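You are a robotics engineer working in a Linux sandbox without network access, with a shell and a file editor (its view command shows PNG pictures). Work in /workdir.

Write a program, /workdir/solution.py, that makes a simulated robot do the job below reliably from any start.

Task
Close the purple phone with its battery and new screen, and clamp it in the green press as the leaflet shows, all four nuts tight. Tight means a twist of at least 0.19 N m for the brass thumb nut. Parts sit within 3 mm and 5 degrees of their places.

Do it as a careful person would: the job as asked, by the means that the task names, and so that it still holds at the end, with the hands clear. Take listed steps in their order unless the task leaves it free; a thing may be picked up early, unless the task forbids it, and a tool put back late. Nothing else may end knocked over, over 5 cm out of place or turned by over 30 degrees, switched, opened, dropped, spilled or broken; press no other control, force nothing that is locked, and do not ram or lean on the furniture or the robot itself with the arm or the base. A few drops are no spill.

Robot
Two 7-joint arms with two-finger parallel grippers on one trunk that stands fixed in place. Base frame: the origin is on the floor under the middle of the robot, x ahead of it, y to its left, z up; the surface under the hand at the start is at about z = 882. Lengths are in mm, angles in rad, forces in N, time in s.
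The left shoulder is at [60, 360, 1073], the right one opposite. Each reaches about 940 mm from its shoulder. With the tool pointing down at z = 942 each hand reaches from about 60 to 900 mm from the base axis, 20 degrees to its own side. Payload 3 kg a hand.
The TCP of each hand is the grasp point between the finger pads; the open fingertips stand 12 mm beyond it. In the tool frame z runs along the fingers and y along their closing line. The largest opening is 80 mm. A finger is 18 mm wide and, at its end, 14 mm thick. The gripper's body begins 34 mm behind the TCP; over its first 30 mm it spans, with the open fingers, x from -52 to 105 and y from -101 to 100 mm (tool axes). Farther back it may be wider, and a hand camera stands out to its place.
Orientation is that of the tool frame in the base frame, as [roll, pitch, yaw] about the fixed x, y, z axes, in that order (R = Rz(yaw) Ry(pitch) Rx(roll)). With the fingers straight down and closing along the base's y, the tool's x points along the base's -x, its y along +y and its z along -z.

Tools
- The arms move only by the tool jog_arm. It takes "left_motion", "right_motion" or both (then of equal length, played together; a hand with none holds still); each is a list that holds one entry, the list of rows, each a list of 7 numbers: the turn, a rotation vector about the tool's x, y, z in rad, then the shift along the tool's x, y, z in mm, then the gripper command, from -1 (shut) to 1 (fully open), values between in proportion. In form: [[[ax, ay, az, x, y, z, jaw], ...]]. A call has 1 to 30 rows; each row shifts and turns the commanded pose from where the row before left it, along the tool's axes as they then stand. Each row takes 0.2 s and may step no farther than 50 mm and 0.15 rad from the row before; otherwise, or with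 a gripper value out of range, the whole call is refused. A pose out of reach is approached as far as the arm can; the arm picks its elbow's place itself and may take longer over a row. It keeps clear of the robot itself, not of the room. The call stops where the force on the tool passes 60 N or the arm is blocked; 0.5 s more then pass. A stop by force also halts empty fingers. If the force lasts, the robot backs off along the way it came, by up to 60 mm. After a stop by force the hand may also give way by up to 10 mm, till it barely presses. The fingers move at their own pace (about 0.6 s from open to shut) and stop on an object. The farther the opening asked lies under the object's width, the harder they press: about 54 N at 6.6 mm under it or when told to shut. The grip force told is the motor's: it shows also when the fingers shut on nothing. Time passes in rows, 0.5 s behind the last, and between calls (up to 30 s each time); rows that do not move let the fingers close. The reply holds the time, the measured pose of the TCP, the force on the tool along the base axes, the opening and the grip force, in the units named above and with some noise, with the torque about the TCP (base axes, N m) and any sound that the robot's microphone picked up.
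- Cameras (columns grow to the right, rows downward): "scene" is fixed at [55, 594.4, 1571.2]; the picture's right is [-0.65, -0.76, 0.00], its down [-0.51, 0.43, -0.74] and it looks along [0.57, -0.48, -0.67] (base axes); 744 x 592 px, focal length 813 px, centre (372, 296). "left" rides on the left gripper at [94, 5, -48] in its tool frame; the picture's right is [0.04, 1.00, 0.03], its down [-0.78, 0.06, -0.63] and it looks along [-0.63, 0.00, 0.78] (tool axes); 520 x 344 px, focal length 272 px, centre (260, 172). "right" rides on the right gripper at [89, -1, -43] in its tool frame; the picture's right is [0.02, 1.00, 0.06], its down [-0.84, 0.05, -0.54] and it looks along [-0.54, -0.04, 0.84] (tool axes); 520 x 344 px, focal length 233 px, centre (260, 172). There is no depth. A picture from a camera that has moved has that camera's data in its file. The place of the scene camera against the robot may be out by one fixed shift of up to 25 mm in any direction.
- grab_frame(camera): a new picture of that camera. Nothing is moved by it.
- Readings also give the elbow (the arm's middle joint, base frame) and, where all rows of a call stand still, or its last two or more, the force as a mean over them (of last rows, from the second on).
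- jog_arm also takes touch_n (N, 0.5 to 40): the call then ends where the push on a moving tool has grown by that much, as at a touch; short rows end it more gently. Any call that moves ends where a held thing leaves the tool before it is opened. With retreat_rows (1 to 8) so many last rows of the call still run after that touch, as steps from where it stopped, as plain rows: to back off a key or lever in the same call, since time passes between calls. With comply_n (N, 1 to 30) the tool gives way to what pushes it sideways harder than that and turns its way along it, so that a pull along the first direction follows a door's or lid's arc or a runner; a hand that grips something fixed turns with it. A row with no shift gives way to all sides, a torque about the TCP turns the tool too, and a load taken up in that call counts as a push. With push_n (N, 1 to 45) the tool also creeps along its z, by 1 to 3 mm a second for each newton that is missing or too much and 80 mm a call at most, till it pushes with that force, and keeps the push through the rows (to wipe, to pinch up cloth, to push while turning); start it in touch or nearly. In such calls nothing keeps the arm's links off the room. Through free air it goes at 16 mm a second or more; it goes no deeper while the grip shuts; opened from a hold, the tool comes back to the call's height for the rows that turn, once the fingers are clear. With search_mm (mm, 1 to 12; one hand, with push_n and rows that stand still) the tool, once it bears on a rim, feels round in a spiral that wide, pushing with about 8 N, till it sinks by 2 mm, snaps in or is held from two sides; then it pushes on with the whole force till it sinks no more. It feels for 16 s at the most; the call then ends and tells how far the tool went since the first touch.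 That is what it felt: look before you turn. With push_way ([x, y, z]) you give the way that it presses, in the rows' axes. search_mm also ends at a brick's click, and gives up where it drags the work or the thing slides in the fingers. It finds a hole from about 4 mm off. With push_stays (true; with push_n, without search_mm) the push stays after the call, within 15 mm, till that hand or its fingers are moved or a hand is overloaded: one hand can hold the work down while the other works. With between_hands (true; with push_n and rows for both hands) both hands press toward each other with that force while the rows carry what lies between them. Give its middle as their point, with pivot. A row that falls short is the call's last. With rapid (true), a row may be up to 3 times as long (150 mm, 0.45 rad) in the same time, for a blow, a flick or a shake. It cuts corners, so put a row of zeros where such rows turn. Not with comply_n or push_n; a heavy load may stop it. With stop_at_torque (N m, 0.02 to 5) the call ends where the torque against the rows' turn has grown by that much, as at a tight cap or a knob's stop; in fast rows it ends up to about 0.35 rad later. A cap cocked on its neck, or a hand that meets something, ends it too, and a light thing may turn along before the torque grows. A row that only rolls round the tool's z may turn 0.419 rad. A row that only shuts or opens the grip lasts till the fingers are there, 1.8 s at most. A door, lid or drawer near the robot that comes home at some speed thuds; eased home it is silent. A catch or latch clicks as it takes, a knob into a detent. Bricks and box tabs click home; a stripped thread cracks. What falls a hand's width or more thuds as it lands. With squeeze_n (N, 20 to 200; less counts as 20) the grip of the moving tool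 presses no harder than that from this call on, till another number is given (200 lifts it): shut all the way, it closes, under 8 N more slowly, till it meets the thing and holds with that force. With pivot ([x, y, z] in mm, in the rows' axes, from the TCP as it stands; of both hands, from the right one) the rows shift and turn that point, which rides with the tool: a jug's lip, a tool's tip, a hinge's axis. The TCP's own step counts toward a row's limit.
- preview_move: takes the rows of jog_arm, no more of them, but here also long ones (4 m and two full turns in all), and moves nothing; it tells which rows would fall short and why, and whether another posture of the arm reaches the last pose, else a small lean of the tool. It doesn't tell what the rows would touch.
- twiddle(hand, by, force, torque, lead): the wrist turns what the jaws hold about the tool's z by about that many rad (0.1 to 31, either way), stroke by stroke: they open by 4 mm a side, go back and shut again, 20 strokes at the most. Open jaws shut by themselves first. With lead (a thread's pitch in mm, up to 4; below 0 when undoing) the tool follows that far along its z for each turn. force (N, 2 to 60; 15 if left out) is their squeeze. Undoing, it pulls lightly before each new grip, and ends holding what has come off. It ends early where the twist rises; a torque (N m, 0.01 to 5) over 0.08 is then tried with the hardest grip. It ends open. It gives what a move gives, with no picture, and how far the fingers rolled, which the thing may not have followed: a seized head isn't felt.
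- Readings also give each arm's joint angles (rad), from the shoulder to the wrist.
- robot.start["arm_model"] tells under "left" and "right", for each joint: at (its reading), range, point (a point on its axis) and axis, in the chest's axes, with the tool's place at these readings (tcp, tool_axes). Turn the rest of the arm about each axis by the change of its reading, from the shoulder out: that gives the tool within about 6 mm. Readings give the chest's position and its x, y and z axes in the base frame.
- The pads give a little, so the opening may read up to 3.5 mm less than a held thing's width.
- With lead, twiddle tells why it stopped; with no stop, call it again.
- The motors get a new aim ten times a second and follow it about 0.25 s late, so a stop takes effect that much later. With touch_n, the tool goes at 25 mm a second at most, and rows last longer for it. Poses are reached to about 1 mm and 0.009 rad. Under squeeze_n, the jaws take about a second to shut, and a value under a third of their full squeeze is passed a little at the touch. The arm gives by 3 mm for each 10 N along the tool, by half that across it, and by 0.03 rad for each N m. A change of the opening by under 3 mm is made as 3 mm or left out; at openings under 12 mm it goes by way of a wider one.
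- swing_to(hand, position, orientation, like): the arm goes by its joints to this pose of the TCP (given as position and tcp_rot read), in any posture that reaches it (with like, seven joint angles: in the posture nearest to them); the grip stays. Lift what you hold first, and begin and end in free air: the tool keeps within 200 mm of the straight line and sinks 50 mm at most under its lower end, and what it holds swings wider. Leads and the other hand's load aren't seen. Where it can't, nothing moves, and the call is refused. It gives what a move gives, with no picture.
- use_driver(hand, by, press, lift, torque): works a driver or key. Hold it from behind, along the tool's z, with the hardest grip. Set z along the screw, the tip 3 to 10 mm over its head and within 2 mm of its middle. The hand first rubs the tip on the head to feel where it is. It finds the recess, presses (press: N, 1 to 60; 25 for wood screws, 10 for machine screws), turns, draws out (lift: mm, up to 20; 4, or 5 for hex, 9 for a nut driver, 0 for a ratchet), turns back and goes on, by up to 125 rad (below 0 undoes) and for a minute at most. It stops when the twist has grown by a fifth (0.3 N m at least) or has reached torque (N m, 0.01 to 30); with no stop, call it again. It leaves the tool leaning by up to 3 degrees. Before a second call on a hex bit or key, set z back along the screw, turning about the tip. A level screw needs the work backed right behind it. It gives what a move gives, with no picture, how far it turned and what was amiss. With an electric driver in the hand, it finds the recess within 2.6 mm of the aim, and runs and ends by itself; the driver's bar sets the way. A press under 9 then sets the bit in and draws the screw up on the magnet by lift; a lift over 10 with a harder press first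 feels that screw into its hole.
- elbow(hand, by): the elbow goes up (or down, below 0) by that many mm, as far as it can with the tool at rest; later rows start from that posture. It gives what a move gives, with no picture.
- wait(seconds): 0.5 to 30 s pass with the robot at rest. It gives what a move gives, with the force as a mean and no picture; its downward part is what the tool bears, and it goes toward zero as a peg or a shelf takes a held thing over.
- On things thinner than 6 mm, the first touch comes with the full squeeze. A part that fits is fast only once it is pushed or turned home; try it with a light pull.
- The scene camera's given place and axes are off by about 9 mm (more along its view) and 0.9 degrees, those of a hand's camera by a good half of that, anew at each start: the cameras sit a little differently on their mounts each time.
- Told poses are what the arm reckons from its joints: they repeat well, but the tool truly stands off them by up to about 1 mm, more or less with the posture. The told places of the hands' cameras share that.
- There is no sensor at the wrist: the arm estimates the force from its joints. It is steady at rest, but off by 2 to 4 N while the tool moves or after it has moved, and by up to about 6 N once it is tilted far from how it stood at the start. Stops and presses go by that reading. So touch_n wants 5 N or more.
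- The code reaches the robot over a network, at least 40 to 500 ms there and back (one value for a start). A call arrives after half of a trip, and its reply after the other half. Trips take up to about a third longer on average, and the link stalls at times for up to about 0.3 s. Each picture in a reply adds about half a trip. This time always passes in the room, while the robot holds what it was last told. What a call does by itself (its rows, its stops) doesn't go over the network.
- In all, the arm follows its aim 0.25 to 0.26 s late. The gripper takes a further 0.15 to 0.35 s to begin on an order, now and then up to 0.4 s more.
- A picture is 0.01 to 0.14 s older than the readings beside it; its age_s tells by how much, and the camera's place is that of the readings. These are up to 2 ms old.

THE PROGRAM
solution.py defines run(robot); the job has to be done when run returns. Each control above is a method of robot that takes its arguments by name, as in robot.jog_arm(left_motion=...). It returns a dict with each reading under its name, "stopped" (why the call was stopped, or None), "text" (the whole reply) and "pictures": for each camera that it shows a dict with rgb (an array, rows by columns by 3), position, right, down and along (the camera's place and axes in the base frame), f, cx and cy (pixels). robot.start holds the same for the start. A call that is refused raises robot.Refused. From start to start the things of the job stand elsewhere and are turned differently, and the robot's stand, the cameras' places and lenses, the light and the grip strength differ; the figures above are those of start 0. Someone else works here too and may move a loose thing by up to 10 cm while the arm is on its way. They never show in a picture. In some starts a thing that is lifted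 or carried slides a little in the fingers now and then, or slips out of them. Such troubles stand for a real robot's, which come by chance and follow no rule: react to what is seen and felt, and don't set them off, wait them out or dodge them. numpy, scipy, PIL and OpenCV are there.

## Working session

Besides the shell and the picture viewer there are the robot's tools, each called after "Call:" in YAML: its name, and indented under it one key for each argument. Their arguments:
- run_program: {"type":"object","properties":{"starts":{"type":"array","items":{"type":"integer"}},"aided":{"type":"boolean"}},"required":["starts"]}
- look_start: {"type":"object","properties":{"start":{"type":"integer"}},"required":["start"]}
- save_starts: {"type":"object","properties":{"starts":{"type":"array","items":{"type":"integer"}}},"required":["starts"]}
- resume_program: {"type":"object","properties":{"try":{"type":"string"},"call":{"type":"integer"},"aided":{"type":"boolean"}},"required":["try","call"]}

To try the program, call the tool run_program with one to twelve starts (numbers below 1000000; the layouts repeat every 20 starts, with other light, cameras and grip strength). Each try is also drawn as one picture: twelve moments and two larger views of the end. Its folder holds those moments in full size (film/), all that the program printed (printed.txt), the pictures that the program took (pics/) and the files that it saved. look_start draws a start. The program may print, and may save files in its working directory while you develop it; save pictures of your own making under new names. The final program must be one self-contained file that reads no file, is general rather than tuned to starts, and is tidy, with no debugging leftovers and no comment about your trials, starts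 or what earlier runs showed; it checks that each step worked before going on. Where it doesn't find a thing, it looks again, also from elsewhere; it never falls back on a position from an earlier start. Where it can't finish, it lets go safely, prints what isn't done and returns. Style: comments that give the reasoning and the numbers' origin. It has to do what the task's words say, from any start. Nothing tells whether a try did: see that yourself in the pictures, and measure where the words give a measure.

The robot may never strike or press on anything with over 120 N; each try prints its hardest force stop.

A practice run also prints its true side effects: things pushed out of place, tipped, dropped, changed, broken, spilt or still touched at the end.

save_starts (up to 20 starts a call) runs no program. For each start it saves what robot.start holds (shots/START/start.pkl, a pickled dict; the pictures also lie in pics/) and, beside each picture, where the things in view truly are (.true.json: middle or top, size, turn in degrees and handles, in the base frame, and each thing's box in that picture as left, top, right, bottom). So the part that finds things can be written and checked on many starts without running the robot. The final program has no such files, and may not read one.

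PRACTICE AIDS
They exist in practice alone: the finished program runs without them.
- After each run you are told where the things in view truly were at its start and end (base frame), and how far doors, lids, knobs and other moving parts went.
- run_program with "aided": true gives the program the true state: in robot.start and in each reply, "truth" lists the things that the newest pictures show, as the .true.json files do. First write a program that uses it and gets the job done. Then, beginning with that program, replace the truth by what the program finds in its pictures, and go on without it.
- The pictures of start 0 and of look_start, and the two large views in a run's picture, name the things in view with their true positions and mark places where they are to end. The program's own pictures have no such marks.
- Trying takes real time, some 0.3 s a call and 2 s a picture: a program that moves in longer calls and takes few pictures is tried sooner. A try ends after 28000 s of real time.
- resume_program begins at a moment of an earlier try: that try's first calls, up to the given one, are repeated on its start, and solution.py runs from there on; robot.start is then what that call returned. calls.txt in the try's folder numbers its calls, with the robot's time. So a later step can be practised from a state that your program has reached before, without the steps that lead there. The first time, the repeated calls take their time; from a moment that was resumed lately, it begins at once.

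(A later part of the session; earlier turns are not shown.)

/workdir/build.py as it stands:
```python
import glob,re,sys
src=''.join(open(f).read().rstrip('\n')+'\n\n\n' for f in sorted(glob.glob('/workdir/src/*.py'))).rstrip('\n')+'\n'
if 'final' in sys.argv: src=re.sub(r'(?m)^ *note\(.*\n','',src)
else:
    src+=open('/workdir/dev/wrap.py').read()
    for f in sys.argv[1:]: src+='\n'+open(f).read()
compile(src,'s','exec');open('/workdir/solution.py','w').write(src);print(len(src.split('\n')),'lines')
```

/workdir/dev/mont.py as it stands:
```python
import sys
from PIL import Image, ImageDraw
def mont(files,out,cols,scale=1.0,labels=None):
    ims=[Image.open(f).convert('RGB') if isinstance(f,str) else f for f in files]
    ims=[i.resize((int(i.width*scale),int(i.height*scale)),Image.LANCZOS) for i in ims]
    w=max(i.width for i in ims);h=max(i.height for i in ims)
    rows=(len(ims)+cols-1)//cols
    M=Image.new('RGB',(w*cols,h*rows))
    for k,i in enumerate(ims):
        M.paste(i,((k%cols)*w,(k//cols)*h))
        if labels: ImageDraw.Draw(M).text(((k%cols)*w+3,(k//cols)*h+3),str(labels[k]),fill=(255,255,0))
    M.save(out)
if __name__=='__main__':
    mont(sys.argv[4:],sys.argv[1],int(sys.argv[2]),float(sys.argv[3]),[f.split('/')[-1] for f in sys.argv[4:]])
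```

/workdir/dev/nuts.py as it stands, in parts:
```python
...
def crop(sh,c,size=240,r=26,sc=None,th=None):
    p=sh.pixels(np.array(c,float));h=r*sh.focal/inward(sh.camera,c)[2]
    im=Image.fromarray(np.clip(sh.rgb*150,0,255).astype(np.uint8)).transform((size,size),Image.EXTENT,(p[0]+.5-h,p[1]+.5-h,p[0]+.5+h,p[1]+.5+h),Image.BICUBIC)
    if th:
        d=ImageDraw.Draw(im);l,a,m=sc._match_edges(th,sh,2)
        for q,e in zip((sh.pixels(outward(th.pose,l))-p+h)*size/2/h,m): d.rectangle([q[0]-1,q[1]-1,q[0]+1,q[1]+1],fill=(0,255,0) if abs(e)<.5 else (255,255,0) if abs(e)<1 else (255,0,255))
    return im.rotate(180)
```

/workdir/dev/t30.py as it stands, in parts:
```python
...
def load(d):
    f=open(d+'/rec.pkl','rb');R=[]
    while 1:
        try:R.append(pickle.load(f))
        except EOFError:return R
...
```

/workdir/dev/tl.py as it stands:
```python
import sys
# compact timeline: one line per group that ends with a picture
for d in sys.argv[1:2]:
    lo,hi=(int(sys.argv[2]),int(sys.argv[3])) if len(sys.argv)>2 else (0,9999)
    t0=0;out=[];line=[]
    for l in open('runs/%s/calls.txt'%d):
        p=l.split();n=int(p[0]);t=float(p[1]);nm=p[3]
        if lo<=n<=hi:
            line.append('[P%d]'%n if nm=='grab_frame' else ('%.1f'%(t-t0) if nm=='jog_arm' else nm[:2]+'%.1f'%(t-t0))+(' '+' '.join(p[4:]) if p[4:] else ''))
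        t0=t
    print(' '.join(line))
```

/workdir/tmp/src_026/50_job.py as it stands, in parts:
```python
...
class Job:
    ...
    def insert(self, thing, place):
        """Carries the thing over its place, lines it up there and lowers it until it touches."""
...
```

View /workdir/tmp/a.png

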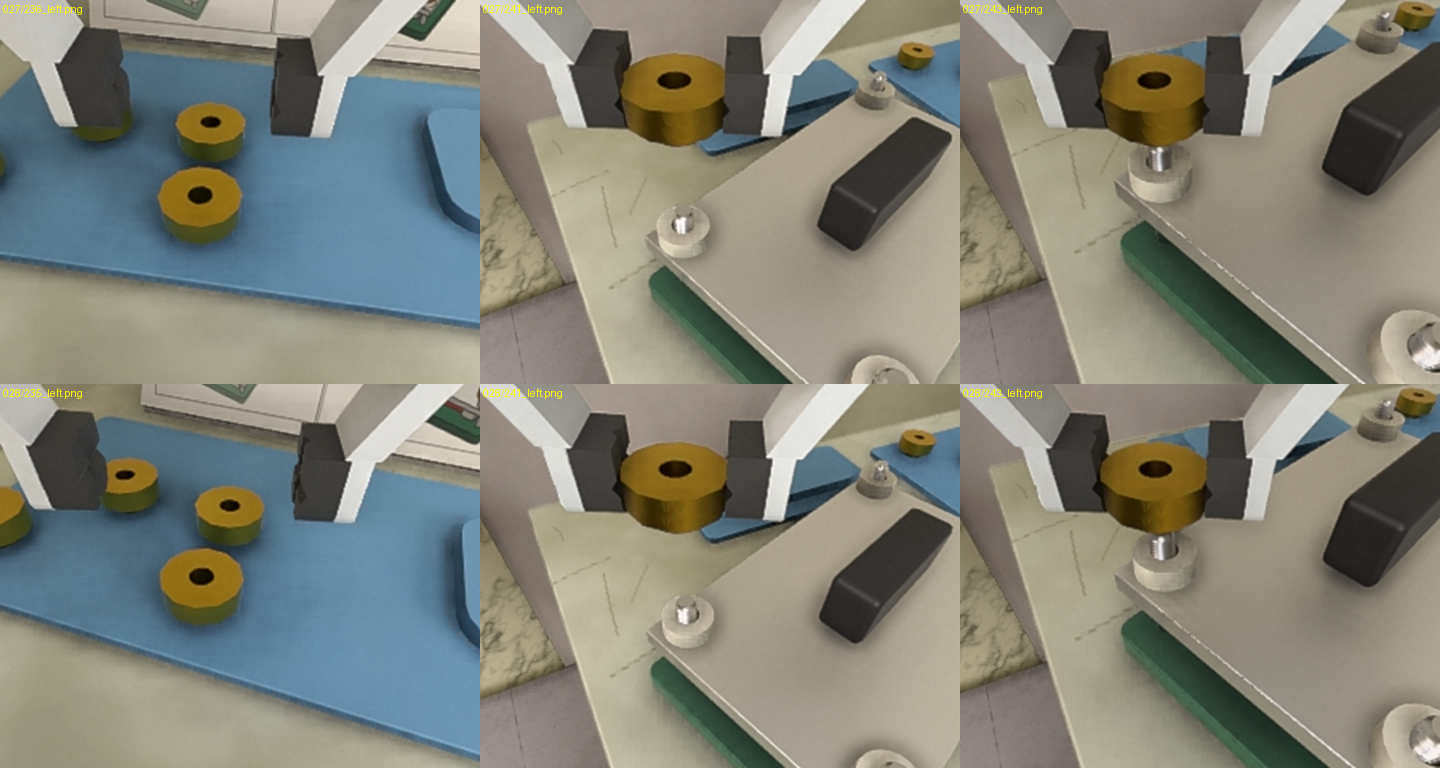

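```bash
cd /workdir && cat > dev/layers.py <<'E'
"""per run: last press view with the battery open, with the screen open, with bare spacers, and the last one"""
import sys,glob,json,numpy as np;sys.path.insert(0,'dev')
from mont import mont
from PIL import Image
ims=[];lab=[]
for d in sorted(sum([glob.glob(f'runs/{a}*') for a in sys.argv[1:]],[])):
    F=sorted(f for f in glob.glob(d+'/pics/*.png') if '/000_' not in f)
    F.sort(key=lambda f:int(f.split('/')[-1].split('_')[0]))
    J=[json.load(open(f[:-4]+'.json')) for f in F];P=np.array([j['position'] for j in J])
    n=(np.linalg.norm(P[:,None]-P[None],axis=2)<20).sum(1);c=P[n.argmax()]
    V=[f for f,p in zip(F,P) if np.linalg.norm(p-c)<28]
    def feat(f):
        a=np.asarray(Image.open(f).convert('RGB').rotate(180)).astype(float)[150:260,225:295];r,g,b=np.moveaxis(a,2,0)
        return ((r-g)/(a.max(2)+20)>0.35).mean()
    red=[feat(f)>0.35 for f in V]
    last=max(i for i in range(len(V)) if red[i]);first=last
    while red[first-1]:first-=1
    def dark(f):
        a=np.asarray(Image.open(f).convert('L').rotate(180)).astype(float);return a[170:250,235:285].std()
    i=first-1;j=i-1
    while np.abs(np.asarray(Image.open(V[j]).convert('L').resize((65,43))).astype(float)-np.asarray(Image.open(V[i]).convert('L').resize((65,43))))[12:24,28:37].mean()<6:j-=1
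    for f in (V[j],V[i],V[last],V[-1]):
        ims.append(Image.open(f).rotate(180).crop((165,100,355,344)));lab.append(d[-3:]+' '+f.split('/')[-1][:-4])
mont(ims,'tmp/a.png',8,0.98,lab)
E
rm -f tmp/a.png; python dev/layers.py 027
```

```text
(no output)
```

View /workdir/tmp/a.png

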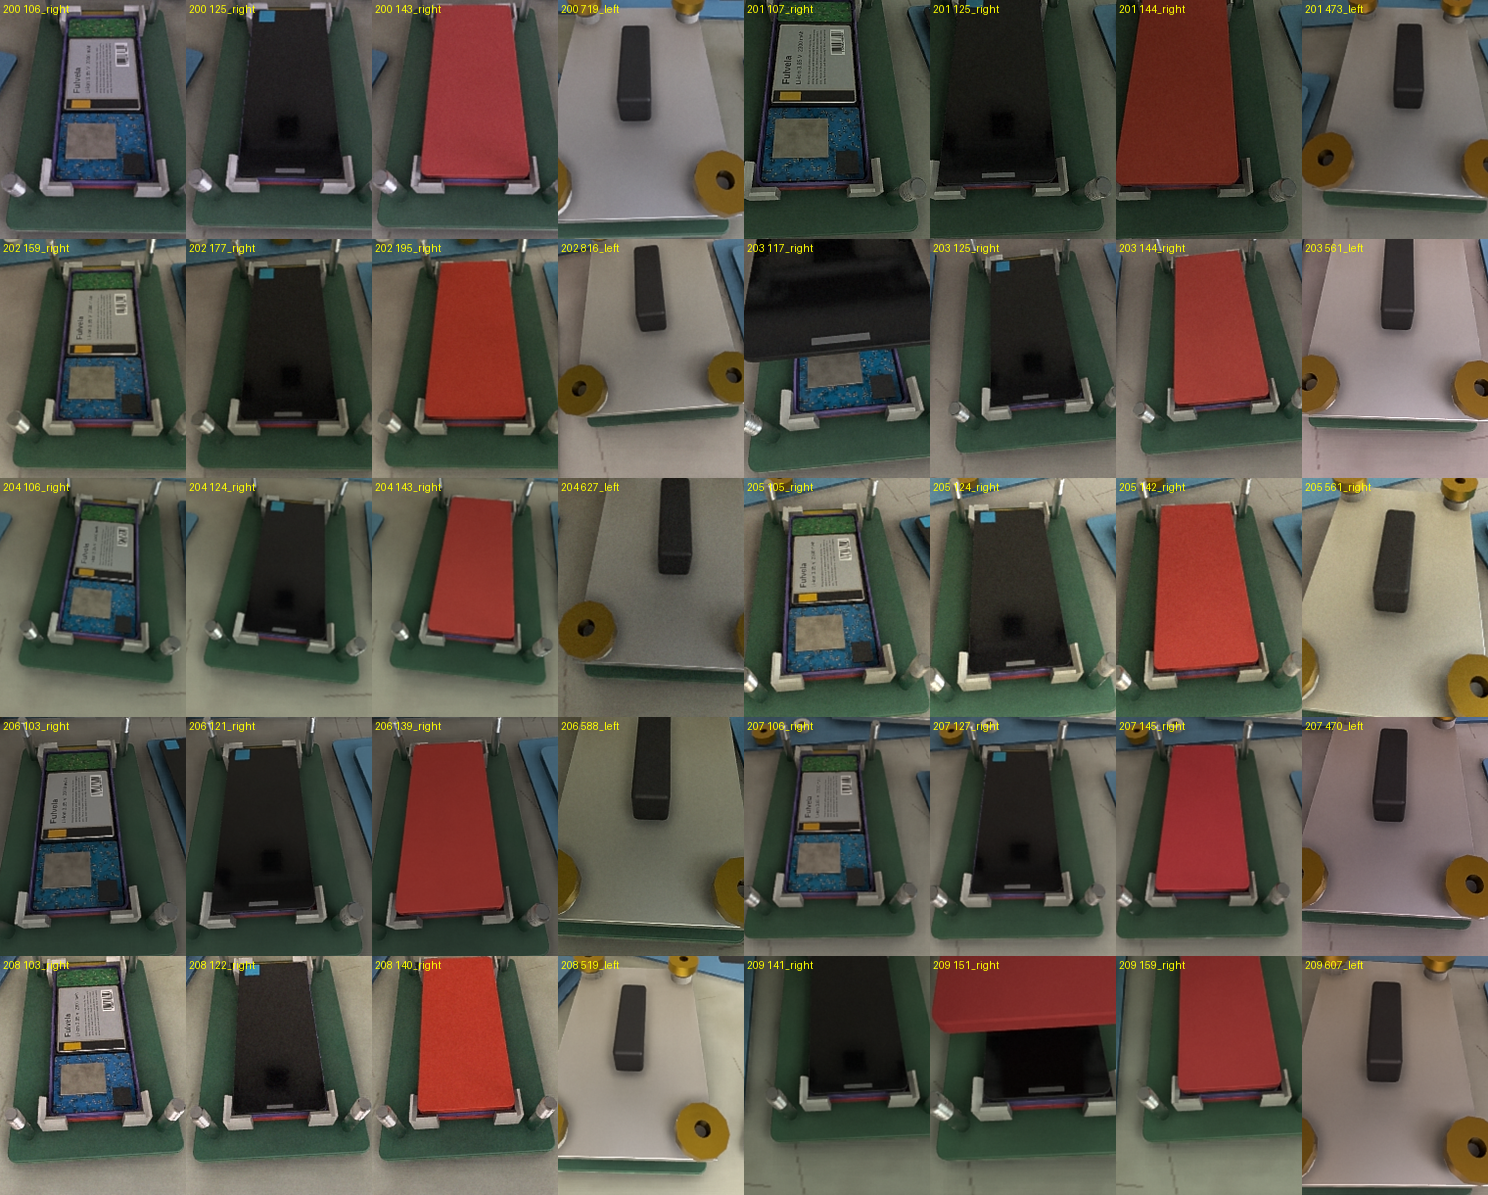

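```bash
cd /workdir && md5sum solution.py tmp/final_027.py
```

```text
fae21db537155fa7dfb0ade1a4c0a525  solution.py
fae21db537155fa7dfb0ade1a4c0a525  tmp/final_027.py
```

Call:
run_program:
  starts: [210,211,212,213,214,215,216,217,218,219]

```text
start 210: the program ran to its end; ended at 1481 s after 673 calls; force stops 0; side effects: none; picture: runs/034_start210/film.png
truly, at the start (base frame, mm): green screen press middle [371.0, 126.0, 905.0], turned 1.0 degrees; red press pad middle [402.0, -100.0, 891.0], turned 3.0 degrees; open purple phone middle [407.0, 250.0, 893.0], turned 6.0 degrees; pouch battery middle [585.0, -117.0, 891.0], turned -3.0 degrees; replacement screen middle [397.0, -8.0, 889.0], turned 3.0 degrees; red press pad middle [592.0, -202.0, 891.0], turned 3.0 degrees; pressure plate middle [554.0, -9.0, 905.0], turned 6.0 degrees; nylon spacer middle [623.0, 270.0, 885.0], turned 131.0 degrees; nylon spacer middle [518.0, 147.0, 885.0], turned -130.0 degrees; nylon spacer middle [612.0, 173.0, 885.0], turned -9.0 degrees; nylon spacer middle [515.0, 213.0, 885.0], turned 11.0 degrees; brass thumb nut middle [559.0, 203.0, 888.0], turned 59.0 degrees; brass thumb nut middle [567.0, 257.0, 888.0], turned 45.0 degrees; brass thumb nut middle [528.0, 78.0, 888.0], turned -61.0 degrees; brass thumb nut middle [619.0, 115.0, 888.0], turned -8.0 degrees; phone mat middle [407.0, 250.0, 883.0], turned -84.0 degrees
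truly, at the end (base frame, mm): green screen press middle [372.0, 128.0, 905.0], turned 0.0 degrees; pressure plate middle [371.0, 128.0, 928.0], turned -1.0 degrees; nylon spacer middle [303.0, 170.0, 923.0], turned 27.0 degrees; nylon spacer middle [302.0, 87.0, 923.0], turned -12.0 degrees; nylon spacer middle [441.0, 86.0, 923.0], turned 10.0 degrees; brass thumb nut middle [441.0, 86.0, 934.0], turned -177.0 degrees; brass thumb nut middle [302.0, 87.0, 933.0], turned 110.0 degrees; brass thumb nut middle [302.0, 170.0, 933.0], turned -14.0 degrees; brass thumb nut middle [442.0, 170.0, 934.0], turned 113.0 degrees; bath lid middle [554.0, -434.0, 991.0], turned to -0.0 degrees (shut 0.0, open 105.0); bath run key middle [461.0, -500.0, 928.0], slid to -0.0 (shut 0.0, open 2.0); ultrasonic cleaning bath middle [528.0, -435.0, 931.0], turned -87.0 degrees; corroded circuit board middle [368.0, -284.0, 878.0], turned 100.0 degrees; corroded circuit board middle [363.0, -191.0, 878.0], turned 90.0 degrees; phone mat middle [407.0, 250.0, 883.0], turned -84.0 degrees
truly, parts that move: bath lid turns from 0 (shut) to 105 (open) degrees: -0 at the start, -0 to -0 on the way, -0 at the end; bath run key slides from 0 (shut) to 2 (open) mm: -0 at the start, -0 to -0 on the way, -0 at the end
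The phone is closed and clamped, all four nuts are tight.

start 211: the program ran to its end; ended at 821 s after 437 calls; force stops 0; side effects: none; picture: runs/034_start211/film.png
truly, at the start (base frame, mm): green screen press middle [434.0, 77.0, 909.0], turned 4.0 degrees; red press pad middle [449.0, -146.0, 897.0], turned -6.0 degrees; open purple phone middle [468.0, 187.0, 898.0], turned 1.0 degrees; pouch battery middle [625.0, -187.0, 894.0], turned -4.0 degrees; replacement screen middle [459.0, -57.0, 895.0], turned -6.0 degrees; red press pad middle [609.0, -272.0, 895.0], turned -8.0 degrees; pressure plate middle [635.0, -24.0, 908.0], turned -96.0 degrees; nylon spacer middle [707.0, 201.0, 890.0], turned -46.0 degrees; nylon spacer middle [682.0, 142.0, 890.0], turned -148.0 degrees; nylon spacer middle [715.0, 83.0, 890.0], turned 36.0 degrees; nylon spacer middle [593.0, 79.0, 890.0], turned -86.0 degrees; brass thumb nut middle [569.0, -166.0, 892.0], turned 4.0 degrees; brass thumb nut middle [645.0, 103.0, 892.0], turned 95.0 degrees; brass thumb nut middle [613.0, 186.0, 892.0], turned 71.0 degrees; brass thumb nut middle [608.0, 145.0, 892.0], turned 35.0 degrees; screen mat middle [454.0, -100.0, 888.0], turned -96.0 degrees
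truly, at the end (base frame, mm): green screen press middle [432.0, 79.0, 909.0], turned 4.0 degrees; pressure plate middle [431.0, 79.0, 931.0], turned -176.0 degrees; nylon spacer middle [496.0, 124.0, 927.0], turned -32.0 degrees; nylon spacer middle [502.0, 43.0, 927.0], turned -144.0 degrees; brass thumb nut middle [368.0, 33.0, 937.0], turned -78.0 degrees; brass thumb nut middle [503.0, 43.0, 937.0], turned -63.0 degrees; brass thumb nut middle [497.0, 124.0, 937.0], turned -134.0 degrees; brass thumb nut middle [362.0, 114.0, 936.0], turned -150.0 degrees; bath lid middle [557.0, -497.0, 996.0], turned to -0.0 degrees (shut 0.0, open 105.0); bath run key middle [455.0, -550.0, 933.0], slid to -0.0 (shut 0.0, open 2.0); corroded circuit board middle [395.0, -294.0, 882.0], turned 100.0 degrees; ultrasonic cleaning bath middle [531.0, -495.0, 936.0], turned -95.0 degrees; corroded circuit board middle [378.0, -238.0, 882.0], turned 98.0 degrees; phone mat middle [468.0, 187.0, 887.0], turned -89.0 degrees; screen mat middle [454.0, -100.0, 888.0], turned -96.0 degrees
truly, parts that move: bath lid turns from 0 (shut) to 105 (open) degrees: -0 at the start, -0 to -0 on the way, -0 at the end; bath run key slides from 0 (shut) to 2 (open) mm: -0 at the start, -0 to -0 on the way, -0 at the end
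The phone is closed and clamped, all four nuts are tight.

start 212: the program ran to its end; ended at 1404 s after 768 calls; force stops 0; side effects: none; picture: runs/034_start212/film.png
truly, at the start (base frame, mm): green screen press middle [421.0, 155.0, 899.0], turned -10.0 degrees; red press pad middle [407.0, -63.0, 885.0], turned -5.0 degrees; open purple phone middle [442.0, 298.0, 887.0], turned 1.0 degrees; pouch battery middle [587.0, -91.0, 885.0], turned -178.0 degrees; replacement screen middle [414.0, 25.0, 884.0], turned -5.0 degrees; red press pad middle [573.0, -181.0, 886.0], turned -6.0 degrees; pressure plate middle [602.0, 71.0, 899.0], turned -43.0 degrees; nylon spacer middle [662.0, 283.0, 880.0], turned 87.0 degrees; nylon spacer middle [666.0, 247.0, 880.0], turned 96.0 degrees; nylon spacer middle [591.0, 195.0, 880.0], turned -55.0 degrees; nylon spacer middle [606.0, 280.0, 880.0], turned 109.0 degrees; brass thumb nut middle [559.0, 251.0, 883.0], turned -82.0 degrees; brass thumb nut middle [556.0, 182.0, 883.0], turned -165.0 degrees; brass thumb nut middle [561.0, 310.0, 883.0], turned 133.0 degrees; brass thumb nut middle [647.0, 161.0, 883.0], turned -76.0 degrees; press parts mat middle [595.0, 46.0, 877.0], turned -96.0 degrees
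truly, at the end (base frame, mm): green screen press middle [425.0, 158.0, 899.0], turned -11.0 degrees; pressure plate middle [425.0, 158.0, 921.0], turned -11.0 degrees; nylon spacer middle [499.0, 185.0, 917.0], turned 86.0 degrees; nylon spacer middle [349.0, 130.0, 917.0], turned 114.0 degrees; nylon spacer middle [364.0, 211.0, 916.0], turned -47.0 degrees; nylon spacer middle [484.0, 105.0, 917.0], turned 103.0 degrees; brass thumb nut middle [485.0, 105.0, 927.0], turned -86.0 degrees; brass thumb nut middle [365.0, 211.0, 927.0], turned -43.0 degrees; brass thumb nut middle [350.0, 131.0, 927.0], turned -65.0 degrees; brass thumb nut middle [500.0, 185.0, 927.0], turned 119.0 degrees; bath lid middle [524.0, -406.0, 985.0], turned to -0.0 degrees (shut 0.0, open 105.0); bath run key middle [423.0, -461.0, 923.0], slid to -0.0 (shut 0.0, open 2.0); ultrasonic cleaning bath middle [498.0, -404.0, 926.0], turned -95.0 degrees; corroded circuit board middle [335.0, -235.0, 872.0], turned 108.0 degrees; phone mat middle [442.0, 298.0, 877.0], turned -89.0 degrees; corroded circuit board middle [356.0, -161.0, 872.0], turned 60.0 degrees
truly, parts that move: bath lid turns from 0 (shut) to 105 (open) degrees: -0 at the start, -0 to -0 on the way, -0 at the end; bath run key slides from 0 (shut) to 2 (open) mm: -0 at the start, -0 to -0 on the way, -0 at the end
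The phone is closed and clamped, all four nuts are tight.

start 213: the program ran to its end; ended at 345 s after 221 calls; force stops 0; side effects: none; picture: runs/034_start213/film.png
truly, at the start (base frame, mm): green screen press middle [400.0, 66.0, 903.0], turned -1.0 degrees; red press pad middle [401.0, -138.0, 890.0], turned 4.0 degrees; open purple phone middle [364.0, 190.0, 891.0], turned 4.0 degrees; pouch battery middle [583.0, -158.0, 888.0], turned -176.0 degrees; replacement screen middle [396.0, -52.0, 888.0], turned 4.0 degrees; red press pad middle [586.0, -246.0, 889.0], turned 1.0 degrees; pressure plate middle [577.0, -21.0, 903.0], turned -118.0 degrees; nylon spacer middle [634.0, 229.0, 883.0], turned -85.0 degrees; nylon spacer middle [506.0, -152.0, 878.0], turned -113.0 degrees; nylon spacer middle [609.0, 129.0, 883.0], turned -47.0 degrees; nylon spacer middle [567.0, 223.0, 883.0], turned 121.0 degrees; brass thumb nut middle [579.0, 171.0, 886.0], turned -99.0 degrees; brass thumb nut middle [582.0, 100.0, 886.0], turned -25.0 degrees; brass thumb nut middle [533.0, 204.0, 886.0], turned 2.0 degrees; brass thumb nut middle [517.0, 120.0, 886.0], turned 170.0 degrees; press parts mat middle [582.0, -18.0, 880.0], turned -89.0 degrees
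truly, at the end (base frame, mm): green screen press middle [400.0, 67.0, 903.0], turned -1.0 degrees; red press pad middle [400.0, 67.0, 891.0], turned -1.0 degrees; open purple phone middle [400.0, 66.0, 898.0], turned -1.0 degrees; pouch battery middle [411.0, 66.0, 900.0], turned 0.0 degrees; replacement screen middle [398.0, 11.0, 892.0], turned 0.0 degrees; red press pad middle [586.0, -246.0, 889.0], turned 1.0 degrees; pressure plate middle [577.0, -21.0, 903.0], turned -118.0 degrees; nylon spacer middle [506.0, -152.0, 878.0], turned -113.0 degrees; nylon spacer middle [609.0, 129.0, 883.0], turned -47.0 degrees; nylon spacer middle [567.0, 223.0, 883.0], turned 121.0 degrees; brass thumb nut middle [579.0, 171.0, 886.0], turned -99.0 degrees; brass thumb nut middle [582.0, 100.0, 886.0], turned -25.0 degrees; brass thumb nut middle [533.0, 204.0, 886.0], turned 2.0 degrees; brass thumb nut middle [517.0, 120.0, 886.0], turned 170.0 degrees; bath lid middle [541.0, -469.0, 989.0], turned to -0.0 degrees (shut 0.0, open 105.0); bath run key middle [446.0, -533.0, 926.0], slid to -0.0 (shut 0.0, open 2.0)
truly, parts that move: bath lid turns from 0 (shut) to 105 (open) degrees: -0 at the start, -0 to -0 on the way, -0 at the end; bath run key slides from 0 (shut) to 2 (open) mm: -0 at the start, -0 to -0 on the way, -0 at the end
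Not done, the phone is not clamped: a screen could not be put in: no screen is to be seen.

start 214: the program ran to its end; ended at 1174 s after 637 calls; force stops 0; side effects: none; picture: runs/034_start214/film.png
truly, at the start (base frame, mm): green screen press middle [423.0, 185.0, 901.0], turned 11.0 degrees; red press pad middle [456.0, -27.0, 889.0], turned 20.0 degrees; open purple phone middle [404.0, 290.0, 890.0], turned 9.0 degrees; pouch battery middle [681.0, -21.0, 888.0], turned -147.0 degrees; replacement screen middle [425.0, 59.0, 887.0], turned 20.0 degrees; red press pad middle [707.0, -105.0, 889.0], turned 15.0 degrees; pressure plate middle [639.0, 129.0, 902.0], turned -91.0 degrees; nylon spacer middle [648.0, 346.0, 883.0], turned -71.0 degrees; nylon spacer middle [663.0, 308.0, 883.0], turned -66.0 degrees; nylon spacer middle [643.0, 283.0, 883.0], turned 129.0 degrees; nylon spacer middle [619.0, 244.0, 883.0], turned 7.0 degrees; brass thumb nut middle [602.0, 310.0, 885.0], turned -66.0 degrees; brass thumb nut middle [559.0, 237.0, 885.0], turned 58.0 degrees; brass thumb nut middle [520.0, 334.0, 885.0], turned -112.0 degrees; brass thumb nut middle [568.0, 277.0, 885.0], turned 146.0 degrees; screen mat middle [440.0, 17.0, 880.0], turned -70.0 degrees
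truly, at the end (base frame, mm): green screen press middle [423.0, 190.0, 901.0], turned 10.0 degrees; red press pad middle [424.0, 190.0, 890.0], turned 10.0 degrees; pressure plate middle [423.0, 190.0, 923.0], turned 10.0 degrees; nylon spacer middle [482.0, 241.0, 919.0], turned -72.0 degrees; nylon spacer middle [364.0, 139.0, 919.0], turned -58.0 degrees; nylon spacer middle [496.0, 162.0, 919.0], turned 120.0 degrees; nylon spacer middle [350.0, 218.0, 919.0], turned 5.0 degrees; brass thumb nut middle [482.0, 241.0, 929.0], turned -44.0 degrees; brass thumb nut middle [497.0, 162.0, 929.0], turned -168.0 degrees; brass thumb nut middle [350.0, 218.0, 929.0], turned -150.0 degrees; brass thumb nut middle [365.0, 139.0, 929.0], turned -13.0 degrees; corroded circuit board middle [510.0, -251.0, 875.0], turned 164.0 degrees; bath run key middle [639.0, -418.0, 925.0], slid to -0.0 (shut 0.0, open 2.0); bath lid middle [716.0, -333.0, 988.0], turned to -0.0 degrees (shut 0.0, open 105.0); corroded circuit board middle [455.0, -152.0, 875.0], turned 87.0 degrees; phone mat middle [404.0, 290.0, 880.0], turned -81.0 degrees
truly, parts that move: bath lid turns from 0 (shut) to 105 (open) degrees: -0 at the start, -0 to -0 on the way, -0 at the end; bath run key slides from 0 (shut) to 2 (open) mm: -0 at the start, -0 to -0 on the way, -0 at the end
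The phone is closed and clamped, all four nuts are tight.

start 215: the program ran to its end; ended at 1229 s after 649 calls; force stops 0; side effects: none; picture: runs/034_start215/film.png
truly, at the start (base frame, mm): green screen press middle [430.0, -12.0, 901.0], turned -19.0 degrees; red press pad middle [374.0, -211.0, 888.0], turned -2.0 degrees; open purple phone middle [470.0, 119.0, 889.0], turned -2.0 degrees; pouch battery middle [559.0, -273.0, 887.0], turned -11.0 degrees; replacement screen middle [377.0, -122.0, 886.0], turned -2.0 degrees; red press pad middle [544.0, -354.0, 888.0], turned -11.0 degrees; pressure plate middle [585.0, -140.0, 901.0], turned -101.0 degrees; nylon spacer middle [656.0, 72.0, 882.0], turned 165.0 degrees; nylon spacer middle [676.0, 10.0, 882.0], turned -130.0 degrees; nylon spacer middle [549.0, 11.0, 882.0], turned -105.0 degrees; nylon spacer middle [579.0, -30.0, 882.0], turned 172.0 degrees; brass thumb nut middle [617.0, 28.0, 885.0], turned 79.0 degrees; brass thumb nut middle [621.0, -14.0, 885.0], turned -107.0 degrees; brass thumb nut middle [585.0, 92.0, 885.0], turned 54.0 degrees; brass thumb nut middle [566.0, 38.0, 885.0], turned -38.0 degrees; phone mat middle [470.0, 119.0, 879.0], turned -92.0 degrees
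truly, at the end (base frame, mm): green screen press middle [415.0, -35.0, 901.0], turned -84.0 degrees; red press pad middle [415.0, -36.0, 889.0], turned -84.0 degrees; open purple phone middle [415.0, -36.0, 896.0], turned -84.0 degrees; pouch battery middle [416.0, -45.0, 896.0], turned -84.0 degrees; replacement screen middle [414.0, -35.0, 900.0], turned -84.0 degrees; red press pad middle [414.0, -35.0, 904.0], turned -84.0 degrees; pressure plate middle [414.0, -35.0, 923.0], turned 96.0 degrees; nylon spacer middle [461.0, -97.0, 918.0], turned 156.0 degrees; nylon spacer middle [447.0, 36.0, 918.0], turned 151.0 degrees; nylon spacer middle [381.0, -105.0, 918.0], turned -5.0 degrees; brass thumb nut middle [461.0, -98.0, 928.0], turned 116.0 degrees; brass thumb nut middle [382.0, -106.0, 928.0], turned -8.0 degrees; brass thumb nut middle [368.0, 27.0, 928.0], turned 129.0 degrees; brass thumb nut middle [447.0, 35.0, 928.0], turned 76.0 degrees; bath lid middle [450.0, -579.0, 988.0], turned to -0.0 degrees (shut 0.0, open 105.0); corroded circuit board middle [309.0, -383.0, 875.0], turned 113.0 degrees
truly, parts that move: bath lid turns from 0 (shut) to 105 (open) degrees: -0 at the start, -0 to -0 on the way, -0 at the end
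The phone is closed and clamped, all four nuts are tight.

start 216: the program ran to its end; ended at 1091 s after 550 calls; force stops 0; side effects: none; picture: runs/034_start216/film.png
truly, at the start (base frame, mm): green screen press middle [340.0, 151.0, 914.0], turned 14.0 degrees; red press pad middle [404.0, -81.0, 900.0], turned 15.0 degrees; open purple phone middle [332.0, 269.0, 900.0], turned 8.0 degrees; pouch battery middle [588.0, -44.0, 898.0], turned 14.0 degrees; replacement screen middle [381.0, 6.0, 898.0], turned 15.0 degrees; red press pad middle [608.0, -125.0, 899.0], turned 14.0 degrees; pressure plate middle [554.0, 88.0, 913.0], turned -76.0 degrees; nylon spacer middle [540.0, 308.0, 893.0], turned 51.0 degrees; nylon spacer middle [563.0, 274.0, 893.0], turned 16.0 degrees; nylon spacer middle [467.0, 212.0, 893.0], turned 23.0 degrees; nylon spacer middle [475.0, 311.0, 893.0], turned -83.0 degrees; brass thumb nut middle [512.0, 254.0, 896.0], turned 104.0 degrees; brass thumb nut middle [524.0, 205.0, 896.0], turned 104.0 degrees; brass thumb nut middle [555.0, 237.0, 896.0], turned -156.0 degrees; brass thumb nut middle [456.0, 257.0, 896.0], turned 168.0 degrees; press parts mat middle [556.0, 81.0, 890.0], turned -76.0 degrees
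truly, at the end (base frame, mm): green screen press middle [341.0, 151.0, 914.0], turned 14.0 degrees; pressure plate middle [340.0, 151.0, 937.0], turned -167.0 degrees; nylon spacer middle [400.0, 209.0, 932.0], turned 55.0 degrees; nylon spacer middle [281.0, 92.0, 932.0], turned -2.0 degrees; nylon spacer middle [260.0, 174.0, 932.0], turned 167.0 degrees; nylon spacer middle [419.0, 126.0, 932.0], turned -79.0 degrees; brass thumb nut middle [281.0, 92.0, 943.0], turned 19.0 degrees; brass thumb nut middle [420.0, 126.0, 943.0], turned -34.0 degrees; brass thumb nut middle [400.0, 209.0, 943.0], turned -132.0 degrees; brass thumb nut middle [261.0, 175.0, 943.0], turned -4.0 degrees; bath lid middle [619.0, -367.0, 999.0], turned to -0.0 degrees (shut 0.0, open 105.0); bath run key middle [541.0, -451.0, 936.0], slid to -0.0 (shut 0.0, open 2.0); corroded circuit board middle [388.0, -303.0, 885.0], turned 160.0 degrees; ultrasonic cleaning bath middle [594.0, -374.0, 939.0], turned -76.0 degrees; corroded circuit board middle [401.0, -193.0, 885.0], turned 167.0 degrees; phone mat middle [332.0, 269.0, 890.0], turned -82.0 degrees
truly, parts that move: bath lid turns from 0 (shut) to 105 (open) degrees: -0 at the start, -0 to -0 on the way, -0 at the end; bath run key slides from 0 (shut) to 2 (open) mm: -0 at the start, -0 to -0 on the way, -0 at the end
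The phone is closed and clamped, all four nuts are tight.

start 217: the program ran to its end; ended at 744 s after 454 calls; force stops 0; side effects: none; picture: runs/034_start217/film.png
truly, at the start (base frame, mm): green screen press middle [401.0, 19.0, 909.0], turned -13.0 degrees; red press pad middle [363.0, -204.0, 893.0], turned -16.0 degrees; open purple phone middle [437.0, 140.0, 895.0], turned -20.0 degrees; pouch battery middle [521.0, -247.0, 893.0], turned -29.0 degrees; replacement screen middle [389.0, -114.0, 892.0], turned -16.0 degrees; red press pad middle [503.0, -324.0, 894.0], turned -15.0 degrees; pressure plate middle [557.0, -116.0, 908.0], turned -161.0 degrees; nylon spacer middle [524.0, -1.0, 888.0], turned -21.0 degrees; nylon spacer middle [672.0, 93.0, 888.0], turned -160.0 degrees; nylon spacer middle [644.0, -21.0, 888.0], turned 55.0 degrees; nylon spacer middle [625.0, 92.0, 888.0], turned -66.0 degrees; brass thumb nut middle [618.0, 50.0, 891.0], turned -27.0 degrees; brass thumb nut middle [580.0, 4.0, 891.0], turned -179.0 degrees; brass thumb nut middle [563.0, 109.0, 891.0], turned 108.0 degrees; brass thumb nut middle [555.0, 50.0, 891.0], turned -161.0 degrees; phone mat middle [437.0, 140.0, 885.0], turned -110.0 degrees
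truly, at the end (base frame, mm): green screen press middle [400.0, 20.0, 909.0], turned -14.0 degrees; pressure plate middle [399.0, 19.0, 932.0], turned 166.0 degrees; nylon spacer middle [479.0, 43.0, 927.0], turned -166.0 degrees; brass thumb nut middle [480.0, 44.0, 938.0], turned -66.0 degrees; brass thumb nut middle [459.0, -39.0, 938.0], turned 138.0 degrees; brass thumb nut middle [320.0, -4.0, 938.0], turned -45.0 degrees; brass thumb nut middle [341.0, 79.0, 938.0], turned 66.0 degrees; bath lid middle [417.0, -562.0, 994.0], turned to -0.0 degrees (shut 0.0, open 105.0); ultrasonic cleaning bath middle [392.0, -556.0, 934.0], turned -103.0 degrees; corroded circuit board middle [295.0, -303.0, 881.0], turned 74.0 degrees; corroded circuit board middle [258.0, -402.0, 881.0], turned 78.0 degrees; bath run key middle [309.0, -600.0, 931.0], slid to -0.0 (shut 0.0, open 2.0); screen mat middle [376.0, -158.0, 885.0], turned -106.0 degrees; phone mat middle [437.0, 140.0, 885.0], turned -110.0 degrees; press parts mat middle [558.0, -115.0, 885.0], turned -105.0 degrees
truly, parts that move: bath lid turns from 0 (shut) to 105 (open) degrees: -0 at the start, -0 to -0 on the way, -0 at the end; bath run key slides from 0 (shut) to 2 (open) mm: -0 at the start, -0 to -0 on the way, -0 at the end
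The phone is closed and clamped, all four nuts are tight.

start 218: the program ran to its end; ended at 1495 s after 719 calls; force stops 0; side effects: none; picture: runs/034_start218/film.png
truly, at the start (base frame, mm): green screen press middle [360.0, 277.0, 912.0], turned 13.0 degrees; red press pad middle [378.0, 69.0, 898.0], turned 13.0 degrees; open purple phone middle [336.0, 386.0, 900.0], turned 16.0 degrees; pouch battery middle [592.0, 65.0, 897.0], turned 160.0 degrees; replacement screen middle [358.0, 155.0, 897.0], turned 13.0 degrees; red press pad middle [614.0, -25.0, 898.0], turned 12.0 degrees; pressure plate middle [534.0, 228.0, 911.0], turned -69.0 degrees; nylon spacer middle [548.0, 435.0, 893.0], turned 93.0 degrees; nylon spacer middle [589.0, 393.0, 893.0], turned -109.0 degrees; nylon spacer middle [455.0, 391.0, 893.0], turned 93.0 degrees; nylon spacer middle [505.0, 444.0, 893.0], turned 9.0 degrees; brass thumb nut middle [526.0, 359.0, 896.0], turned -159.0 degrees; brass thumb nut middle [598.0, 334.0, 896.0], turned 73.0 degrees; brass thumb nut middle [478.0, 421.0, 896.0], turned 152.0 degrees; brass thumb nut middle [473.0, 321.0, 896.0], turned 157.0 degrees; screen mat middle [368.0, 113.0, 890.0], turned -77.0 degrees
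truly, at the end (base frame, mm): green screen press middle [358.0, 275.0, 912.0], turned 14.0 degrees; pressure plate middle [358.0, 275.0, 934.0], turned 14.0 degrees; nylon spacer middle [303.0, 220.0, 929.0], turned 97.0 degrees; nylon spacer middle [413.0, 330.0, 929.0], turned -104.0 degrees; nylon spacer middle [284.0, 298.0, 929.0], turned 96.0 degrees; nylon spacer middle [432.0, 253.0, 929.0], turned 13.0 degrees; brass thumb nut middle [433.0, 252.0, 939.0], turned -40.0 degrees; brass thumb nut middle [414.0, 330.0, 939.0], turned -116.0 degrees; brass thumb nut middle [302.0, 220.0, 939.0], turned -121.0 degrees; brass thumb nut middle [284.0, 298.0, 939.0], turned 48.0 degrees; bath run key middle [546.0, -325.0, 936.0], slid to -0.0 (shut 0.0, open 2.0); bath lid middle [626.0, -243.0, 999.0], turned to -0.0 degrees (shut 0.0, open 105.0); ultrasonic cleaning bath middle [601.0, -249.0, 940.0], turned -77.0 degrees; corroded circuit board middle [384.0, -150.0, 886.0], turned 96.0 degrees; steel drying tray middle [514.0, -575.0, 892.0], turned 103.0 degrees; phone mat middle [336.0, 386.0, 890.0], turned -74.0 degrees
truly, parts that move: bath lid turns from 0 (shut) to 105 (open) degrees: -0 at the start, -0 to -0 on the way, -0 at the end; bath run key slides from 0 (shut) to 2 (open) mm: -0 at the start, -0 to -0 on the way, -0 at the end
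The phone is closed and clamped, all four nuts are tight.

start 219: the program ran to its end; ended at 1067 s after 557 calls; force stops 0; side effects: none; picture: runs/034_start219/film.png
truly, at the start (base frame, mm): green screen press middle [425.0, 247.0, 907.0], turned 3.0 degrees; red press pad middle [459.0, 11.0, 891.0], turned 13.0 degrees; open purple phone middle [356.0, 353.0, 893.0], turned 7.0 degrees; pouch battery middle [669.0, 47.0, 890.0], turned 15.0 degrees; replacement screen middle [440.0, 98.0, 890.0], turned 13.0 degrees; red press pad middle [690.0, -32.0, 891.0], turned 15.0 degrees; pressure plate middle [635.0, 177.0, 905.0], turned -75.0 degrees; nylon spacer middle [623.0, 411.0, 886.0], turned -96.0 degrees; nylon spacer middle [525.0, 414.0, 881.0], turned -14.0 degrees; nylon spacer middle [642.0, 363.0, 886.0], turned -174.0 degrees; nylon spacer middle [570.0, 392.0, 886.0], turned 160.0 degrees; brass thumb nut middle [592.0, 341.0, 889.0], turned 105.0 degrees; brass thumb nut middle [604.0, 294.0, 889.0], turned 105.0 degrees; brass thumb nut middle [538.0, 293.0, 889.0], turned 163.0 degrees; brass thumb nut middle [663.0, 309.0, 889.0], turned -12.0 degrees; screen mat middle [449.0, 55.0, 883.0], turned -77.0 degrees
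truly, at the end (base frame, mm): green screen press middle [422.0, 248.0, 907.0], turned 5.0 degrees; pressure plate middle [422.0, 247.0, 930.0], turned 4.0 degrees; nylon spacer middle [490.0, 295.0, 925.0], turned -101.0 degrees; nylon spacer middle [348.0, 284.0, 925.0], turned 52.0 degrees; nylon spacer middle [355.0, 200.0, 925.0], turned -179.0 degrees; nylon spacer middle [496.0, 210.0, 925.0], turned 162.0 degrees; brass thumb nut middle [355.0, 200.0, 935.0], turned 101.0 degrees; brass thumb nut middle [497.0, 211.0, 936.0], turned 169.0 degrees; brass thumb nut middle [348.0, 284.0, 935.0], turned 174.0 degrees; brass thumb nut middle [490.0, 296.0, 936.0], turned 32.0 degrees; bath run key middle [626.0, -353.0, 929.0], slid to -0.0 (shut 0.0, open 2.0); corroded circuit board middle [455.0, -190.0, 879.0], turned 124.0 degrees; bath lid middle [704.0, -269.0, 992.0], turned to -0.0 degrees (shut 0.0, open 105.0); phone mat middle [356.0, 353.0, 883.0], turned -83.0 degrees; ultrasonic cleaning bath middle [678.0, -276.0, 932.0], turned -76.0 degrees; corroded circuit board middle [465.0, -98.0, 879.0], turned 94.0 degrees
truly, parts that move: bath lid turns from 0 (shut) to 105 (open) degrees: -0 at the start, -0 to -0 on the way, -0 at the end; bath run key slides from 0 (shut) to 2 (open) mm: -0 at the start, -0 to -0 on the way, -0 at the end
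The phone is closed and clamped, all four nuts are tight.
```

View /workdir/runs/034_start215/film.png

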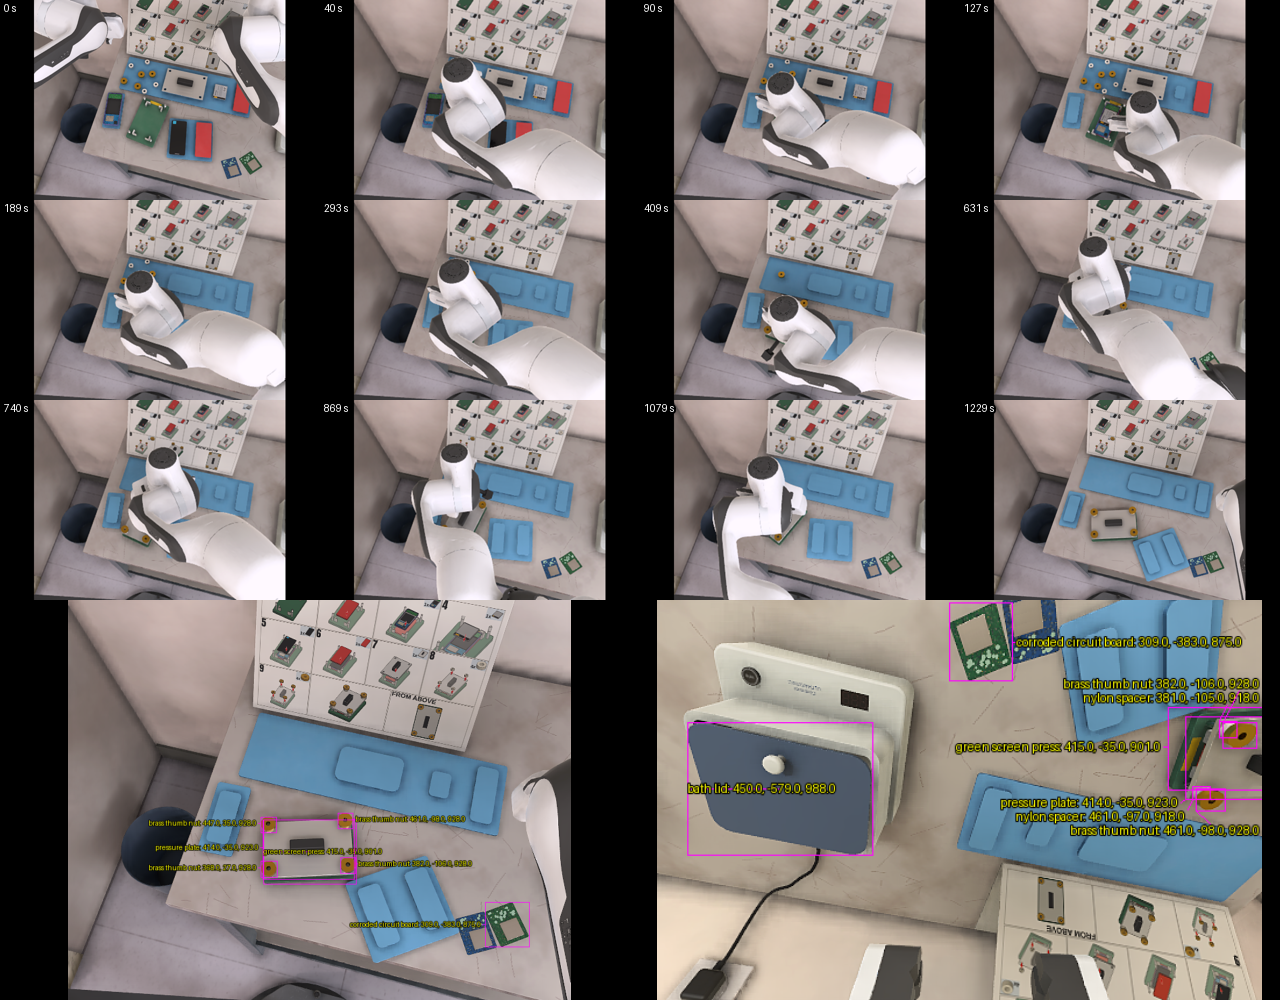

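```bash
cd /workdir && python dev/tl.py 034_start215 280 700 | sed 's/\[P\([0-9]*\)\]/|\1|/g'; echo; python dev/tl.py 034_start213 70 230 | sed 's/\[P\([0-9]*\)\]/|\1|/g'; ls runs/034_start213/pics | grep png | tr '\n' ' ' | sed 's/_left.png//g;s/_right.png/r/g'
```

```text
1.3 |281| 2.0 4.2 1.1 0.8 1.9 1.1 2.1 |289| 1.2 |291| 6.8 1.0 |294| 2.3 1.7 3.2 1.5 3.3 1.6 3.3 1.5 3.2 1.7 3.4 1.5 3.3 1.6 3.3 1.0 3.3 1.7 3.2 1.3 1.0 1.7 |317| 6.8 |319| 2.4 1.8 3.3 1.1 3.2 1.9 4.0 1.1 3.3 1.8 3.3 1.0 3.3 1.9 3.2 1.1 3.3 1.6 3.7 1.2 1.1 2.0 |342| 6.8 1.3 |345| 2.3 1.8 3.5 1.7 3.2 1.9 3.7 1.1 3.3 1.8 3.3 1.3 3.2 1.7 3.2 1.1 3.2 1.7 4.9 1.2 1.1 1.8 |368| 6.7 |370| 2.3 1.9 3.2 1.3 3.3 1.6 3.3 1.2 3.3 1.8 3.3 1.1 3.2 1.7 3.2 1.1 3.3 1.6 3.8 1.1 1.0 2.1 |393| 6.7 1.3 |396| 2.6 1.2 8.3 2.1 1.0 1.1 1.2 7.5 1.7 1.0 1.1 1.2 6.7 1.7 1.0 1.1 1.1 2.0 |415| 6.7 0.9 |418| 2.6 1.3 6.6 2.1 1.1 1.0 1.3 8.2 1.9 1.1 1.0 1.1 7.8 2.2 1.0 1.1 1.0 1.7 |437| 6.8 1.3 |440| 2.4 1.0 9.1 1.6 1.1 1.1 1.2 8.7 1.7 1.0 1.1 1.2 6.7 1.7 1.0 1.1 1.0 2.1 |459| 6.8 1.1 |462| 2.6 1.2 7.5 1.7 1.1 1.0 1.3 6.6 1.7 1.1 1.0 1.3 7.1 1.4 1.1 1.0 1.1 2.4 |481| 6.8 0.8 |484| 2.5 1.3 6.9 1.4 2.1 1.1 1.1 1.0 1.2 1.5 2.1 1.0 1.1 1.3 1.1 1.5 1.9 1.0 1.2 1.1 5.2 |506| 6.6 |508| 2.4 1.2 4.1 1.4 2.0 1.0 1.1 5.4 |517| 6.7 0.9 |520| 2.6 1.2 4.4 1.5 1.6 1.1 1.1 1.2 2.1 1.5 2.7 1.1 1.0 1.3 2.5 1.4 2.2 1.0 1.1 1.0 5.1 |542| 6.8 |544| 2.3 1.3 7.4 1.5 1.1 1.0 1.1 4.5 1.5 2.1 1.1 1.0 1.3 2.1 1.4 1.5 1.1 1.0 1.1 3.6 |565| 6.7 2.1 |568| 2.6 1.3 1.2 1.5 1.6 1.1 1.1 6.6 1.5 |578| 5.9 |580| 2.6 1.2 1.2 1.4 2.5 1.1 1.1 1.2 1.9 1.4 1.7 1.1 1.0 1.3 5.4 1.4 1.9 1.1 1.0 4.5 |601| 6.8 1.7 |604| 2.4 1.2 9.1 2.1 1.0 1.1 1.2 1.2 1.6 1.9 1.0 1.1 5.5 |618| 6.9 1.4 |621| 2.5 1.3 2.9 1.5 1.9 1.1 1.1 1.2 1.2 1.5 1.9 1.0 1.1 6.7 1.6 |637| 6.7 1.9 |640| 2.6 1.2 1.2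 1.5 2.2 1.0 1.1 5.2 sw5.4

|70| 1.7 |72| 2.5 1.7 1.3 6.3 |77| 1.9 |79| 2.1 1.7 1.3 5.6 |84| 1.7 |86| 1.7 |88| 2.5 1.7 1.3 3.1 1.1 1.6 |95| 2.1 |97| 2.9 |99| 2.2 |101| 2.2 |103| 2.4 |105| 2.2 |107| 3.2 |109| 2.1 |111| 6.8 |113| 2.1 |115| 2.8 |117| 2.0 |119| 2.2 |121| 2.5 |123| 2.3 |125| 3.3 |127| 2.1 |129| 6.6 |131| 2.1 |133| 2.9 |135| 2.2 |137| 2.3 |139| 2.5 |141| 2.2 |143| 3.2 |145| 2.2 |147| 6.9 |149| 2.1 |151| 2.8 |153| 2.4 |155| 2.3 |157| 2.3 |159| 2.2 |161| 3.3 |163| 2.1 |165| 7.0 |167| 2.1 |169| 2.9 |171| 2.2 |173| 2.2 |175| 2.6 |177| 2.3 |179| 3.2 |181| 2.2 |183| 6.9 |185| 2.1 |187| 2.9 |189| 2.2 |191| 2.3 |193| 2.5 |195| 2.4 |197| 3.2 |199| 2.1 |201| 7.2 |203| 2.1 |205| 2.9 |207| 2.0 |209| 2.2 |211| 2.5 |213| 2.4 |215| 3.1 |217| 2.2 |219| 6.8 sw1.3
000 000r 000_scene.png 002r 004 007r 009 014 017 019 022 024 026 031r 034r 036r 039r 041r 043r 046r 048r 055r 057r 063r 066r 068r 074r 077r 083r 086r 088r 095r 097r 103r 106r 108r 116r 119r 121r 123r 126r 128r 130r 133r 135r 138r 140r 142r 144r 147r 149r 151r 153r 156r 158r 160r 163r 165r 167r 169r 171r 174r 176r 178r 181r 183r 185r 187r 189r 192r 194r 196r 199r 201r 203r 205r 207r 209r 212r 214r 216r 218r 221r 223r 225r 227r 229r 231r 234r 236r 238r 240r 242r 245r 247r 249r 251r 253r 255r 
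```

```bash
cd /workdir && python build.py && rm -f tmp/a.png && python - <<'E'
import sys,glob;sys.path.insert(0,'dev')
from mont import mont
from PIL import Image
N=[108,116,119,121,123,128]
mont([Image.open(f'runs/034_start213/pics/{n}_right.png').rotate(180) for n in N],'tmp/a.png',3,0.96,N)
E
```

```text
1620 lines
```

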